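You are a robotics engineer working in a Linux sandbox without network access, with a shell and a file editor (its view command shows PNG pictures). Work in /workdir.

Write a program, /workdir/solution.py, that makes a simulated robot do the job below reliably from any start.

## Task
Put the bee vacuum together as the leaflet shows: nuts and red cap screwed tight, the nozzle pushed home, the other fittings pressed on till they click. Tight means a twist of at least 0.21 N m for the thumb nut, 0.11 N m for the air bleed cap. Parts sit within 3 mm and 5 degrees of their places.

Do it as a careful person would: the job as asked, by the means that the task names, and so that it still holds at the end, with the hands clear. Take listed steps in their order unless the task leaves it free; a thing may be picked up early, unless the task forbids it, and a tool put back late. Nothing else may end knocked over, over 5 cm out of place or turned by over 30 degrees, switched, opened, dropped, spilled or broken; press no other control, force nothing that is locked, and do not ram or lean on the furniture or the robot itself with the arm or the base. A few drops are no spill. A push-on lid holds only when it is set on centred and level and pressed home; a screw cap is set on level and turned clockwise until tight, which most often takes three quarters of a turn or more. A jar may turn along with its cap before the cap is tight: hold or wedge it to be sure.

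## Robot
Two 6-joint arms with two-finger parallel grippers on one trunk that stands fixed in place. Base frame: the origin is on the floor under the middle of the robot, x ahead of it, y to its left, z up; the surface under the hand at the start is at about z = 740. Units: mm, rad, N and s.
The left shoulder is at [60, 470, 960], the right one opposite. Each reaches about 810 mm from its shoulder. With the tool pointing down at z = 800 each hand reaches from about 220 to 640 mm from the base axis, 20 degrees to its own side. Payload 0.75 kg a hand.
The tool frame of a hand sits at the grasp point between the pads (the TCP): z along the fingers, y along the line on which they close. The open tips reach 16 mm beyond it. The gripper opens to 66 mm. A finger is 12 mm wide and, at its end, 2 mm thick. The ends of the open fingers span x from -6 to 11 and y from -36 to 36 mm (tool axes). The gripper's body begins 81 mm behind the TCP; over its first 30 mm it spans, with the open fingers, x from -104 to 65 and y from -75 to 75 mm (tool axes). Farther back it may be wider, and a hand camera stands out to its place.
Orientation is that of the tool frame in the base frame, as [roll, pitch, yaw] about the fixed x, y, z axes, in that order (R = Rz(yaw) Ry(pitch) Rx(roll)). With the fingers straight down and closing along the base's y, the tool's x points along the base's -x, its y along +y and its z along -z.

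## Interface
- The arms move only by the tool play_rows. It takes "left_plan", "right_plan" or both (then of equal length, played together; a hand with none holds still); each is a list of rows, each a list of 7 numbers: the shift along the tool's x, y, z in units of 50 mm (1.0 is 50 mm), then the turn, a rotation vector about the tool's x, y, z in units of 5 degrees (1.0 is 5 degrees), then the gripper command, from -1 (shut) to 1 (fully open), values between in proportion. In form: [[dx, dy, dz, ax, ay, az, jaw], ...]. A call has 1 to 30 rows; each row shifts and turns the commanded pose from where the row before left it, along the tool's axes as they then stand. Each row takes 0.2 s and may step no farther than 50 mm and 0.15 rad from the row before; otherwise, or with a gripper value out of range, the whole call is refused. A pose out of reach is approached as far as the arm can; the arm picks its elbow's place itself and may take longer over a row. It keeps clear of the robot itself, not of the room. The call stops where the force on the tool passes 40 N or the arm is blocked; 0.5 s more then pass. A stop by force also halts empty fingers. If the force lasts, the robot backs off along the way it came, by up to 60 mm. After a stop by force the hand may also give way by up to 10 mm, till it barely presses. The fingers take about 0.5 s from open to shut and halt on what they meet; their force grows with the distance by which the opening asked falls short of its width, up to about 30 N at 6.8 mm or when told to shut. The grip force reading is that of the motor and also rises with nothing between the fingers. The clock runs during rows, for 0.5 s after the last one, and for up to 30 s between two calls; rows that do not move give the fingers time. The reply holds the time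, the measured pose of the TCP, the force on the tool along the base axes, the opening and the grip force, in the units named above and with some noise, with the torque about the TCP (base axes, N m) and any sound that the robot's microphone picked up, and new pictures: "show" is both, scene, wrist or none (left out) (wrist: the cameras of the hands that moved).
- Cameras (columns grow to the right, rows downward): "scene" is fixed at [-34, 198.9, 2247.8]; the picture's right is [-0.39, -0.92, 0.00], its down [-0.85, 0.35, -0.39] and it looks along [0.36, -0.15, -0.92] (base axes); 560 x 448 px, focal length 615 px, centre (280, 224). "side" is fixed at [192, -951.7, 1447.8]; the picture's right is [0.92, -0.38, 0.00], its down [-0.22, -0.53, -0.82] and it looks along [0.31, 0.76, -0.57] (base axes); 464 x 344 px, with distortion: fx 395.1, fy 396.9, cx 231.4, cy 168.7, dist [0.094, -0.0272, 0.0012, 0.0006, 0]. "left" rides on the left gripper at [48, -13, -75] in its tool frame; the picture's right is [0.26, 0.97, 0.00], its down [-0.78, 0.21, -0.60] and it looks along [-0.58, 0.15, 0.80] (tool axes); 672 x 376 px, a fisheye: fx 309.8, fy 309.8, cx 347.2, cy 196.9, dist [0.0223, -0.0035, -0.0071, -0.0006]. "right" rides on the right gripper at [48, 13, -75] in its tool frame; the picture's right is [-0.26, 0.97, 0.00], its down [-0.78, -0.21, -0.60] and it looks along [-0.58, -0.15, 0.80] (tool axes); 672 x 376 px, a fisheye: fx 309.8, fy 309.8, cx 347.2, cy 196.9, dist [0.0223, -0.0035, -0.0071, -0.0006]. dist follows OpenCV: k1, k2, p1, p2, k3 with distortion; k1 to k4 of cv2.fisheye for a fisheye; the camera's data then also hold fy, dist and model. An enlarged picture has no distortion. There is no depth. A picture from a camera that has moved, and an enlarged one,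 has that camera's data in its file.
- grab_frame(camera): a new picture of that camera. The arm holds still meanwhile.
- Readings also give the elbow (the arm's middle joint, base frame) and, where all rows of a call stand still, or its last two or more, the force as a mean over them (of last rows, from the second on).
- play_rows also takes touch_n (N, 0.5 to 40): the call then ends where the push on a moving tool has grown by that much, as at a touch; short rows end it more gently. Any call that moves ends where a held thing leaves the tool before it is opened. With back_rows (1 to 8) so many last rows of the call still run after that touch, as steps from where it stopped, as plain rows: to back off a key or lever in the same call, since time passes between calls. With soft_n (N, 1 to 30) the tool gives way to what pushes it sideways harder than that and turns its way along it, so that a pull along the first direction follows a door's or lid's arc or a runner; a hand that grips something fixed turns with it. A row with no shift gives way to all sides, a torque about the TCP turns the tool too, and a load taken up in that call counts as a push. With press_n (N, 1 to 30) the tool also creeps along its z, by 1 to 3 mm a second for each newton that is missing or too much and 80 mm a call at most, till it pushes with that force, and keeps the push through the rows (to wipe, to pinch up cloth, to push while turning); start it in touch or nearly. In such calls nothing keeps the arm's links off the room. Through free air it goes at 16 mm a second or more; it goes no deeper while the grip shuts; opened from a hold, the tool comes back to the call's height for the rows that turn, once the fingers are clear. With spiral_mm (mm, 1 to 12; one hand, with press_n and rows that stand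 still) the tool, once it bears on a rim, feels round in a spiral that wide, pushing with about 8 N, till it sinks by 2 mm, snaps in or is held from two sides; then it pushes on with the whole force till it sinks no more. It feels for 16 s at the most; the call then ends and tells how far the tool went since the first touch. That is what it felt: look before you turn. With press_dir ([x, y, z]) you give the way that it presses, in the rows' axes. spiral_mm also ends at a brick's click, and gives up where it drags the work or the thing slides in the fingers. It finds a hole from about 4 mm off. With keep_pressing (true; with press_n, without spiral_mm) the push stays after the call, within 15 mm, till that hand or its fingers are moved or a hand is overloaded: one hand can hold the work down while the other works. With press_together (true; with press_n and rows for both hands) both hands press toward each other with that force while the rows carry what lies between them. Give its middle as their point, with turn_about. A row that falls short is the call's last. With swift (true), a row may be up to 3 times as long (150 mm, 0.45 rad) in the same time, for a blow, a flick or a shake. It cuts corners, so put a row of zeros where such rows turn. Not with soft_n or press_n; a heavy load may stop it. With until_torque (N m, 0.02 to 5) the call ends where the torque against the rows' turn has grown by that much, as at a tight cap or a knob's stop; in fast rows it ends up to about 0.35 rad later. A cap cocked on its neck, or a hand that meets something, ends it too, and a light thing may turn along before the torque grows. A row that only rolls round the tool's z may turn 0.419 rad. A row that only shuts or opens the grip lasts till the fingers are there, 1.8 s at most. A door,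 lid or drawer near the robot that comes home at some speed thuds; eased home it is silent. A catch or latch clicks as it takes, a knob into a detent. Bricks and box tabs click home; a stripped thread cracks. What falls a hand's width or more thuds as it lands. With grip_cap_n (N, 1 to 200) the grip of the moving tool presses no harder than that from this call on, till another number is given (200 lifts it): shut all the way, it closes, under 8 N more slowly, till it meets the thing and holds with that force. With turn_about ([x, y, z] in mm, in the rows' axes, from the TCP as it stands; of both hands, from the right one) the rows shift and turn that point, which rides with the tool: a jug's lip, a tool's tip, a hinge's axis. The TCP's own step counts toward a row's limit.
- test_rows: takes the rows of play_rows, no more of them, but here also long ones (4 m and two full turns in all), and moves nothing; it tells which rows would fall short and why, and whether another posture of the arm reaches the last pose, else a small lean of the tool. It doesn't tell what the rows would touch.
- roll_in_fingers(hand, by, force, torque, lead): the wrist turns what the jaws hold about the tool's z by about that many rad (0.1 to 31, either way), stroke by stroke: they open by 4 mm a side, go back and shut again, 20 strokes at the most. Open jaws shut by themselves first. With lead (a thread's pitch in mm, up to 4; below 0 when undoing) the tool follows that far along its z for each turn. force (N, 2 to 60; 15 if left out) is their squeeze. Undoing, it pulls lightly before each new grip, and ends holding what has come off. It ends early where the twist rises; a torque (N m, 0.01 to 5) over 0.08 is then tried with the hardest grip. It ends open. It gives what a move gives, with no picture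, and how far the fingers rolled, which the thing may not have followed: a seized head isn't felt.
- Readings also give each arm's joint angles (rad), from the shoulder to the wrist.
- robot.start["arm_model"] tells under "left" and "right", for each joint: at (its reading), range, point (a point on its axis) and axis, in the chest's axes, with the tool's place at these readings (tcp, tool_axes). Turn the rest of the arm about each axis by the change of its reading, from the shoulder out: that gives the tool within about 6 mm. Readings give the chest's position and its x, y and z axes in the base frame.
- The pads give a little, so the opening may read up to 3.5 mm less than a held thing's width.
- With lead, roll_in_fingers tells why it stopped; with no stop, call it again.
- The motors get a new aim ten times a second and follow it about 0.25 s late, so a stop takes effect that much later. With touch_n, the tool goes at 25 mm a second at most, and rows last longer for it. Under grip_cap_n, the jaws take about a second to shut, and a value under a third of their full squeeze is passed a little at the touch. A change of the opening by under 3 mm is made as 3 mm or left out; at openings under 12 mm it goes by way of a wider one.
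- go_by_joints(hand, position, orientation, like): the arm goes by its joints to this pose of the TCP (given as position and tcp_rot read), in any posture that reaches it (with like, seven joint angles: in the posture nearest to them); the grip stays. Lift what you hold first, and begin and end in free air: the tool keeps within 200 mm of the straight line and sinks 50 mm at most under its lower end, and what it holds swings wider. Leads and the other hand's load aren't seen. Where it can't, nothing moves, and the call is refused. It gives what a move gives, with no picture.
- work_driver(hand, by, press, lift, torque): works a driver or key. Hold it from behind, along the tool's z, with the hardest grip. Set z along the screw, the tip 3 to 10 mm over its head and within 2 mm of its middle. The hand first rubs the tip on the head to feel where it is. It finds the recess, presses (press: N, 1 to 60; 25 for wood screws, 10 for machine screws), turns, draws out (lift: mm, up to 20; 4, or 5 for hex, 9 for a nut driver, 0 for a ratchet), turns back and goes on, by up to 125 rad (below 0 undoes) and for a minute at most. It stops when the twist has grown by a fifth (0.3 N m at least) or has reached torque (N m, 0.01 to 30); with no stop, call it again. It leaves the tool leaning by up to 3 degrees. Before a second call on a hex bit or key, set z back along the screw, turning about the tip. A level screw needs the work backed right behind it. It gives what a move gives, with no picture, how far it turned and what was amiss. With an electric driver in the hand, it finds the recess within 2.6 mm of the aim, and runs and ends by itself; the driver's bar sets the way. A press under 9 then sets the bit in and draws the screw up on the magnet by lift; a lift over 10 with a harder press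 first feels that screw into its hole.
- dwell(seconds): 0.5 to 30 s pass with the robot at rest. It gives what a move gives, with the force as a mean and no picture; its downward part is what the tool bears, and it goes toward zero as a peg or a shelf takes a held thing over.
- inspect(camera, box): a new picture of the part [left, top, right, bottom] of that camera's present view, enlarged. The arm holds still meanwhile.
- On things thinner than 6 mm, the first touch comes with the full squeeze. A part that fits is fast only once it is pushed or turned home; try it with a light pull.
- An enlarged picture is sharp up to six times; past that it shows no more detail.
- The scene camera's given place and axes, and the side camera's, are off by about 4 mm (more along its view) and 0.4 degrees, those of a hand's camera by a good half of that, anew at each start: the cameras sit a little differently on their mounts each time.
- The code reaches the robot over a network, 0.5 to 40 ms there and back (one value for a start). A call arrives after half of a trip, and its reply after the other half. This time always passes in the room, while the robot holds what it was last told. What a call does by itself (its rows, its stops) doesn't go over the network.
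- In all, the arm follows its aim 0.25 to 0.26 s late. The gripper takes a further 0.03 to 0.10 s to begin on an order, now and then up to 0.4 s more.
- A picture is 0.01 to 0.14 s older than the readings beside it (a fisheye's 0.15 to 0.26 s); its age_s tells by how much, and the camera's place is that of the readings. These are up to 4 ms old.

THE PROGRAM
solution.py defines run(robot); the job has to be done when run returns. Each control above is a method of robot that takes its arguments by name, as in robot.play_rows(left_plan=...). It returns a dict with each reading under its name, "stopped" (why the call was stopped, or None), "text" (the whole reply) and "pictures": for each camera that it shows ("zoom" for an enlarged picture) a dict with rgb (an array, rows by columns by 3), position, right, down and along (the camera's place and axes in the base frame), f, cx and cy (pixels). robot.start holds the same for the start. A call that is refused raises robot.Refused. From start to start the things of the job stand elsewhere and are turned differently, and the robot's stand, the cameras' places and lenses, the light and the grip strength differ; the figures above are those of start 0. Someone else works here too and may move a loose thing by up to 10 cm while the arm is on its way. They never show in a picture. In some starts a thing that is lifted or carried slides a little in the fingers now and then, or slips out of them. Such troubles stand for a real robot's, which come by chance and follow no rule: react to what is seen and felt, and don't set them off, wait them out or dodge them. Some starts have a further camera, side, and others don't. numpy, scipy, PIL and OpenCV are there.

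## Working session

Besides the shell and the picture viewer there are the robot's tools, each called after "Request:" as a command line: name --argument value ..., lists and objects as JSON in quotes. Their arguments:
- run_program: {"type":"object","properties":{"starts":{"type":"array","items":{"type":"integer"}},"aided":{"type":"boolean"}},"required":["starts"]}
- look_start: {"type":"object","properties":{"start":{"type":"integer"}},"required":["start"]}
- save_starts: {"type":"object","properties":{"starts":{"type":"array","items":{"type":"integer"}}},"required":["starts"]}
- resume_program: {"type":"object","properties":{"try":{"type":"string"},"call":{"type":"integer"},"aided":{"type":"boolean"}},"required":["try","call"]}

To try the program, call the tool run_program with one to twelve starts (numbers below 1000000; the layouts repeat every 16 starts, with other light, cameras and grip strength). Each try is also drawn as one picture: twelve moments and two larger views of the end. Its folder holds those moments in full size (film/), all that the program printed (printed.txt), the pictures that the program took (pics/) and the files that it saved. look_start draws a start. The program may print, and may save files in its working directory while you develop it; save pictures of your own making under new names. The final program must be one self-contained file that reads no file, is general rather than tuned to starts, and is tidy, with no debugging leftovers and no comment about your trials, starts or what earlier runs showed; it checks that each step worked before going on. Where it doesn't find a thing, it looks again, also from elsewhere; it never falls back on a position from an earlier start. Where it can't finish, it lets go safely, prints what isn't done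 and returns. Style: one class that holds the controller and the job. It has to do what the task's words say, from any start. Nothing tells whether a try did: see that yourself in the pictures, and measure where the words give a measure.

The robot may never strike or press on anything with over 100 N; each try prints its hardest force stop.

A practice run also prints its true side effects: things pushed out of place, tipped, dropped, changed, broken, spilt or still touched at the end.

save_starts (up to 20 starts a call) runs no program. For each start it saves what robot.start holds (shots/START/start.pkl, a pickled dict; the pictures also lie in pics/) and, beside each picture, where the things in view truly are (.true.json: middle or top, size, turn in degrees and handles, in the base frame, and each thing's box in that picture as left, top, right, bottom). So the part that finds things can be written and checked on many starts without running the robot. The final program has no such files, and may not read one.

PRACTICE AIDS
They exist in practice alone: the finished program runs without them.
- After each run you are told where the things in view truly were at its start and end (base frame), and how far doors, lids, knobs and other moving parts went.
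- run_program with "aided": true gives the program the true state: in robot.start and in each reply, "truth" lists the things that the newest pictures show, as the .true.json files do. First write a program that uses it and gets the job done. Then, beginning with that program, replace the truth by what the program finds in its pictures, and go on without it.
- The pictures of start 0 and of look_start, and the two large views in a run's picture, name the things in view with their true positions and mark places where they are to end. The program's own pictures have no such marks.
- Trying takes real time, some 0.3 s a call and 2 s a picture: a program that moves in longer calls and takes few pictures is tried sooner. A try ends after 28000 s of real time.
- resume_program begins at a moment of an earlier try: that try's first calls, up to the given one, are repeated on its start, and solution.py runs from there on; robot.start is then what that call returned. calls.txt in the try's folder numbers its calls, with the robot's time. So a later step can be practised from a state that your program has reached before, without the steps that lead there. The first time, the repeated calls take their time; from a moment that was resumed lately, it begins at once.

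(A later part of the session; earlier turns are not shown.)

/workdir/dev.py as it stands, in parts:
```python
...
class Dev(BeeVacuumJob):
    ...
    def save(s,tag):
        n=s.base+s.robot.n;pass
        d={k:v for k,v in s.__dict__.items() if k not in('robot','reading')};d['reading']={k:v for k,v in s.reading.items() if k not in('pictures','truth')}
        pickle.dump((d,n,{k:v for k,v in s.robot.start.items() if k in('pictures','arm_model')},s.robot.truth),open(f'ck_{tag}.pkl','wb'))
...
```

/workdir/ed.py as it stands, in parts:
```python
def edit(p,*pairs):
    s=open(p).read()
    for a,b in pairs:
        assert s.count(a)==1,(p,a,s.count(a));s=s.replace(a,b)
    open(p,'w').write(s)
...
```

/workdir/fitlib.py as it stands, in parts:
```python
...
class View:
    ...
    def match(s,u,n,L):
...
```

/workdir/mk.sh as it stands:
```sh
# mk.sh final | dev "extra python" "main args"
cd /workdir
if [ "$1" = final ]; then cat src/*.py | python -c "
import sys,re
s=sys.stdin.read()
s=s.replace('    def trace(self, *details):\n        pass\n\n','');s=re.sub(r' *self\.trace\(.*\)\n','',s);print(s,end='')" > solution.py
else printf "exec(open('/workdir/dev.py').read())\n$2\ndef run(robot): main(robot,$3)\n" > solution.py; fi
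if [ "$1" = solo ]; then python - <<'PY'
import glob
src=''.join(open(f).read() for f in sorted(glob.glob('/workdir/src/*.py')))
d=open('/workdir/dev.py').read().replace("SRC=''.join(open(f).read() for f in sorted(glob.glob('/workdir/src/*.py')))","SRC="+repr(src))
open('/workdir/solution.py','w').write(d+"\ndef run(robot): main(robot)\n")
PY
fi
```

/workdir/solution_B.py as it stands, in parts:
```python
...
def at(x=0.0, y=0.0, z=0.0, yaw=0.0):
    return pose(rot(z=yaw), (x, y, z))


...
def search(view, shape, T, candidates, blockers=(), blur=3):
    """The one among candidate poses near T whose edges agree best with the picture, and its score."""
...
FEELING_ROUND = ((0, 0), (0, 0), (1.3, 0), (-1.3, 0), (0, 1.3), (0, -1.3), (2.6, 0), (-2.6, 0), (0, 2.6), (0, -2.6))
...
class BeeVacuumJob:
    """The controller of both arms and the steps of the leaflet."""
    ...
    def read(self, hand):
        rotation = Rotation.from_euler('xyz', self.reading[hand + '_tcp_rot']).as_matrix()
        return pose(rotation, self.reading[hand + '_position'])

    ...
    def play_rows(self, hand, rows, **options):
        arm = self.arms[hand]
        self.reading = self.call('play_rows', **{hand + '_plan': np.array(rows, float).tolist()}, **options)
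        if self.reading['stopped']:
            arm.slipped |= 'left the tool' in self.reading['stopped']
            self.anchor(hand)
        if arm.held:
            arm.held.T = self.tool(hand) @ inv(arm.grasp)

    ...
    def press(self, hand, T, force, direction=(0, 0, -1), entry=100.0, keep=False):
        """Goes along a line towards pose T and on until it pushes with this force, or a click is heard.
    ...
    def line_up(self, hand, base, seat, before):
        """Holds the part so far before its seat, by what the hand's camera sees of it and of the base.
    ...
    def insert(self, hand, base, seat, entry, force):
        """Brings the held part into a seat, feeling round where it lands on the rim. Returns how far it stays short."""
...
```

```bash
cd /workdir && python - <<'EOF'
import glob,re,collections
res=collections.defaultdict(list)
for f in sorted(glob.glob('runs/*/printed.txt')):
    step=None;L=open(f).read().splitlines()
    for i,l in enumerate(L):
        m=re.match(r'# \d+ ([a-z ]+?)( \d)?:',l)
        if m: step=m[1]
        m=re.search(r'inserted, short (-?[\d.]+)',l)
        if m and step: res[step].append((float(m[1]),f.split('/')[1],' / '.join(x.strip()[:70] for x in L[i+1:i+3])))
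for k,v in res.items():
    print(k,len(v),sorted(round(x[0],1) for x in v)[-8:])
for x in sorted(res['elbow'])[-6:]: print(x)
EOF
sed -n 17,56p src/e_parts.py; grep -n "self.insert" src/*.py
```

```text
cage 30 [-0.5, -0.5, -0.5, -0.3, -0.3, -0.0, -0.0, 0.1]
cage top 30 [-0.3, -0.3, -0.3, -0.3, -0.1, -0.1, -0.0, 0.3]
ring 29 [1.0, 1.2, 1.5, 2.0, 2.2, 2.2, 2.3, 3.1]
plate 23 [-1.5, -1.3, -1.1, -1.0, -0.3, -0.2, -0.1, 0.7]
filter 24 [-0.3, -0.2, -0.2, -0.2, -0.2, -0.1, 0.0, 0.1]
motor 15 [0.3, 0.4, 0.4, 0.6, 0.7, 0.8, 0.8, 0.8]
battery 15 [1.0, 1.1, 1.2, 1.3, 1.4, 1.6, 1.9, 5.6]
muffler 13 [-0.0, 0.1, 0.1, 0.1, 0.1, 0.2, 0.8, 1.2]
elbow 30 [1.0, 1.7, 2.3, 2.7, 3.4, 6.5, 11.5, 12.2]
(2.3, '077_start44', "measured elbow (array([ -1.37,  -0.04, 129.25]), 'lean 1.1') / # 23 nozzle: call 1124 clock 1726 cpu 93 ov255")
(2.7, '077_start34', "measured elbow (array([  0.87,  -6.36, 127.94]), 'lean 1.7') / !! call 1108 ov252 put_on the elbow does not sit in its seat")
(3.4, '074_start4', "measured elbow (array([ -0.13,   1.05, 129.12]), 'lean 0.5') / TRUE on can elbow [  0.4   1.8 128.5] tilt 0 yaw 0")
(6.5, '077_start35', 'take elbow right at [ 561. -636.  749.] lean 7 tilt 47 merit 0.6 call  / !! call 1245 ov274 put_on>fetch>take>take>lay_hold>approach>expect the')
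(11.5, '077_start33', 'take elbow right at [ 561. -587.  748.] lean 7 tilt 47 merit 2.5 call  / !! call 1205 ov273 put_on>fetch>take>take>lay_hold>approach>expect the')
(12.2, '077_start35', 'take elbow right at [ 560. -640.  748.] lean 7 tilt 47 merit 2.3 call  / !! call 1141 ov257 put_on>fetch>take>take>lay_hold>approach>expect the')
FEELING_ROUND = ((0, 0), (0, 0), (1.3, 0), (-1.3, 0), (0, 1.3), (0, -1.3), (2.6, 0), (-2.6, 0), (0, 2.6), (0, -2.6))


def part(pinch, width, seat, entry, force, tilts=(0, 12, 24), round=True, wall=0.0, wide=False, lift=0.0, hover=0.0,
         thumb=None, tight=0.0):
    """pinch, width: the height at which it is taken, and its width there; wall: its radius, if it is taken by the wall;
    seat: its place on the can; entry: how far before that it first meets the rest; lift: from how far it has to come;
    hover: how far above the seat the fingers run out of room; force: what presses it home; tilts: of the hand that fits it;
    wide: it hides the can from the hand that holds it; tight: the twist asked for, if it is screwed on;
    thumb: where, and how far open, the fingertips can press it till it clicks, if it does."""
    return Record(pinch=pinch, width=width, seat=seat, entry=entry, force=force, tilts=tilts, round=round, wall=wall,
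                  wide=wide, lift=lift or entry + 22, hover=hover, thumb=thumb, tight=tight)


SITE = at(372, 126, TABLE, -53 * DEG)  # where the left hand reaches all threads from above, and the right one the inlet
PLATE_TOP = at(z=129)
NOZZLE_SEAT = ELBOW_TUBE @ at(z=50, yaw=np.pi / 2)
STEEP = (0, 12, 24, 34)
PARTS = {
    'can': part(108, 22, ORIGIN, 0, 0, round=False),
    'board': part(0, 0, ORIGIN, 0, 0, round=False),
    'leaflet': part(0, 0, ORIGIN, 0, 0, round=False),
    'tin': part(0, 0, ORIGIN, 0, 0),
    'cage': part(93, 2, at(z=6), 14, 4, wall=49, wide=True, lift=140),
    'cage top': part(17, 30, at(z=100), 6, 26, thumb=((0, 0, 9), 44)),
    'ring': part(9, 8, at(z=115), 6, 3, wall=79.5, wide=True, hover=7),
    'plate': part(16, 28, at(z=123), 14, 8, STEEP, round=False, wide=True),
    'nut': part(11, 27.4, PLATE_TOP, 9, 3, (0,), tight=0.21),
    'cap': part(11, 28.6, PLATE_TOP @ BLEED_NECK, 12, 3, (0,), tight=0.11),
    'filter': part(16.5, 39, PLATE_TOP @ MOTOR_SEAT, 9, 12),
    'motor': part(50, 54, PLATE_TOP @ MOTOR_SEAT, 20, 30, STEEP, thumb=((0, 0, 75), 14)),
    'battery': part(38, 30, PLATE_TOP @ BATTERY_BAY, 13, 28, STEEP, round=False, thumb=((0, 0, 49), 14)),
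    'muffler': part(14, 45, PLATE_TOP @ MOTOR_SEAT @ at(z=65), 12, 28, STEEP, thumb=((0, 0, 26), 14)),
    'elbow': part(33, 28, PLATE_TOP, 20, 28, (32, 40, 48, 56), round=False, wide=True, thumb=((0, -5, 62), 14)),
    'nozzle': part(33, 34, PLATE_TOP @ NOZZLE_SEAT, 25, 2, (0, 7, 14, 21)),
}
FIXTURES = ('board', 'leaflet', 'tin')
ON_SIDE, UPSIDE_DOWN = rot(y=-90 * DEG), rot(y=180 * DEG)
TOPPLED = {**dict.fromkeys(('cage', 'filter', 'nozzle'), [ON_SIDE]), 'battery': [ON_SIDE, rot(x=90 * DEG), UPSIDE_DOWN],
           **dict.fromkeys(('nut', 'cap', 'motor', 'muffler'), [ON_SIDE, UPSIDE_DOWN])}
src/i_job.py:110:            short = self.insert(hand, base, seat, spec.entry, spec.force)
```

```bash
cd /workdir && python - <<'EOF'
from ed import edit
edit('src/g_handling.py',
("""        arm = self.arms[hand]
        for aside in FEELING_ROUND:
            place = self.line_up(hand, base, seat @ at(*aside), entry + 3)
            short = self.press(hand, place @ arm.grasp, force, -place[:3, 2], entry)
            if short < entry - 2.5:
""","""        arm, clicks = self.arms[hand], self.clicks
        for aside in FEELING_ROUND:
            place = self.line_up(hand, base, seat @ at(*aside), entry + 3)
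            short = self.press(hand, place @ arm.grasp, force, -place[:3, 2], entry)
            if short < entry - 2.5 and (short < 9 or self.clicks > clicks):  # let go any higher, a part may topple off
"""))
EOF
bash mk.sh final; diff solution_B.py solution.py; cat > /tmp/ti.py <<'EOF'
exec(open('/workdir/solution.py').read())
for shorts in ([0.2],[17.2,0.3],[5.6],[19,17,1],[17]*10):
    j=BeeVacuumJob.__new__(BeeVacuumJob);j.clicks=0;j.arms={'left':Record(grasp=np.eye(4),held=Record(kind='elbow'))};left=list(shorts);lifts=[]
    j.line_up=lambda *a:np.eye(4);j.press=lambda *a:left.pop(0);j.glide=lambda *a:lifts.append(1)
    try: print(shorts,'->',j.insert('left',None,np.eye(4),20,28),'lifts',len(lifts))
    except RuntimeError as e: print(shorts,'raised',e)
EOF
python /tmp/ti.py; timeout 150 python mock.py 2>&1 | grep -i "put together\|giving\|error\|Trace"; grep -n "open(\|truth\|pickle\|imwrite\|trace\|^class \|^import\|^from" solution.py
python - <<'EOF'
from PIL import Image
W=Image.new('RGB',(1280,1200))
for k,s in enumerate((63,73,69,70,76)):
    im=Image.open(f'/workdir/runs/080_start{s}/film.png');W.paste(im.crop((0,600,640,1000)),(640*(k%2),400*(k//2)))
W.save('/tmp/ends.png')
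EOF
```

```text
1494c1494
<         arm = self.arms[hand]
---
>         arm, clicks = self.arms[hand], self.clicks
1498c1498
<             if short < entry - 2.5:
---
>             if short < entry - 2.5 and (short < 9 or self.clicks > clicks):  # let go any higher, a part may topple off
[0.2] -> 0.2 lifts 0
[17.2, 0.3] -> 0.3 lifts 1
[5.6] -> 5.6 lifts 0
[19, 17, 1] -> 1 lifts 2
[17, 17, 17, 17, 17, 17, 17, 17, 17, 17] raised the elbow does not enter its seat
   trace [-0.  0.  0.] lean 0.0
   trace [-0.  0.  0.] lean 0.0
The bee vacuum is put together.
2:import re
3:from contextlib import suppress
4:from functools import partial
5:from itertools import islice, product
6:from operator import itemgetter
7:from types import SimpleNamespace as Record
9:import cv2
10:import numpy as np
11:from scipy.optimize import least_squares
12:from scipy.spatial.transform import Rotation
939:class BeeVacuumJob:
```

View /tmp/ends.png

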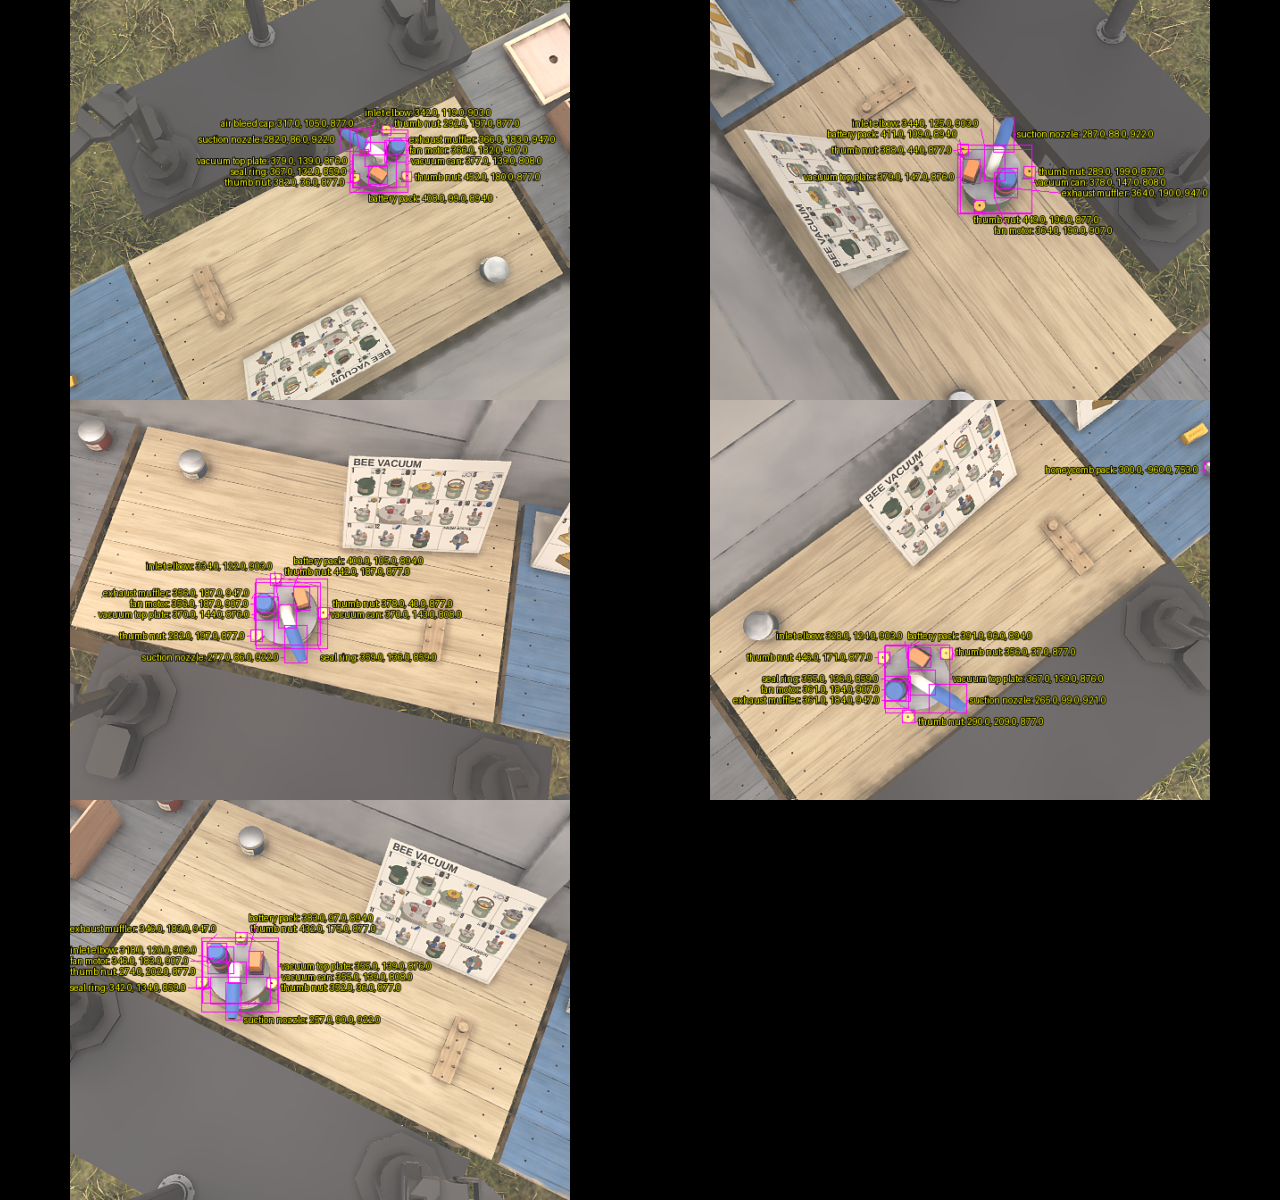

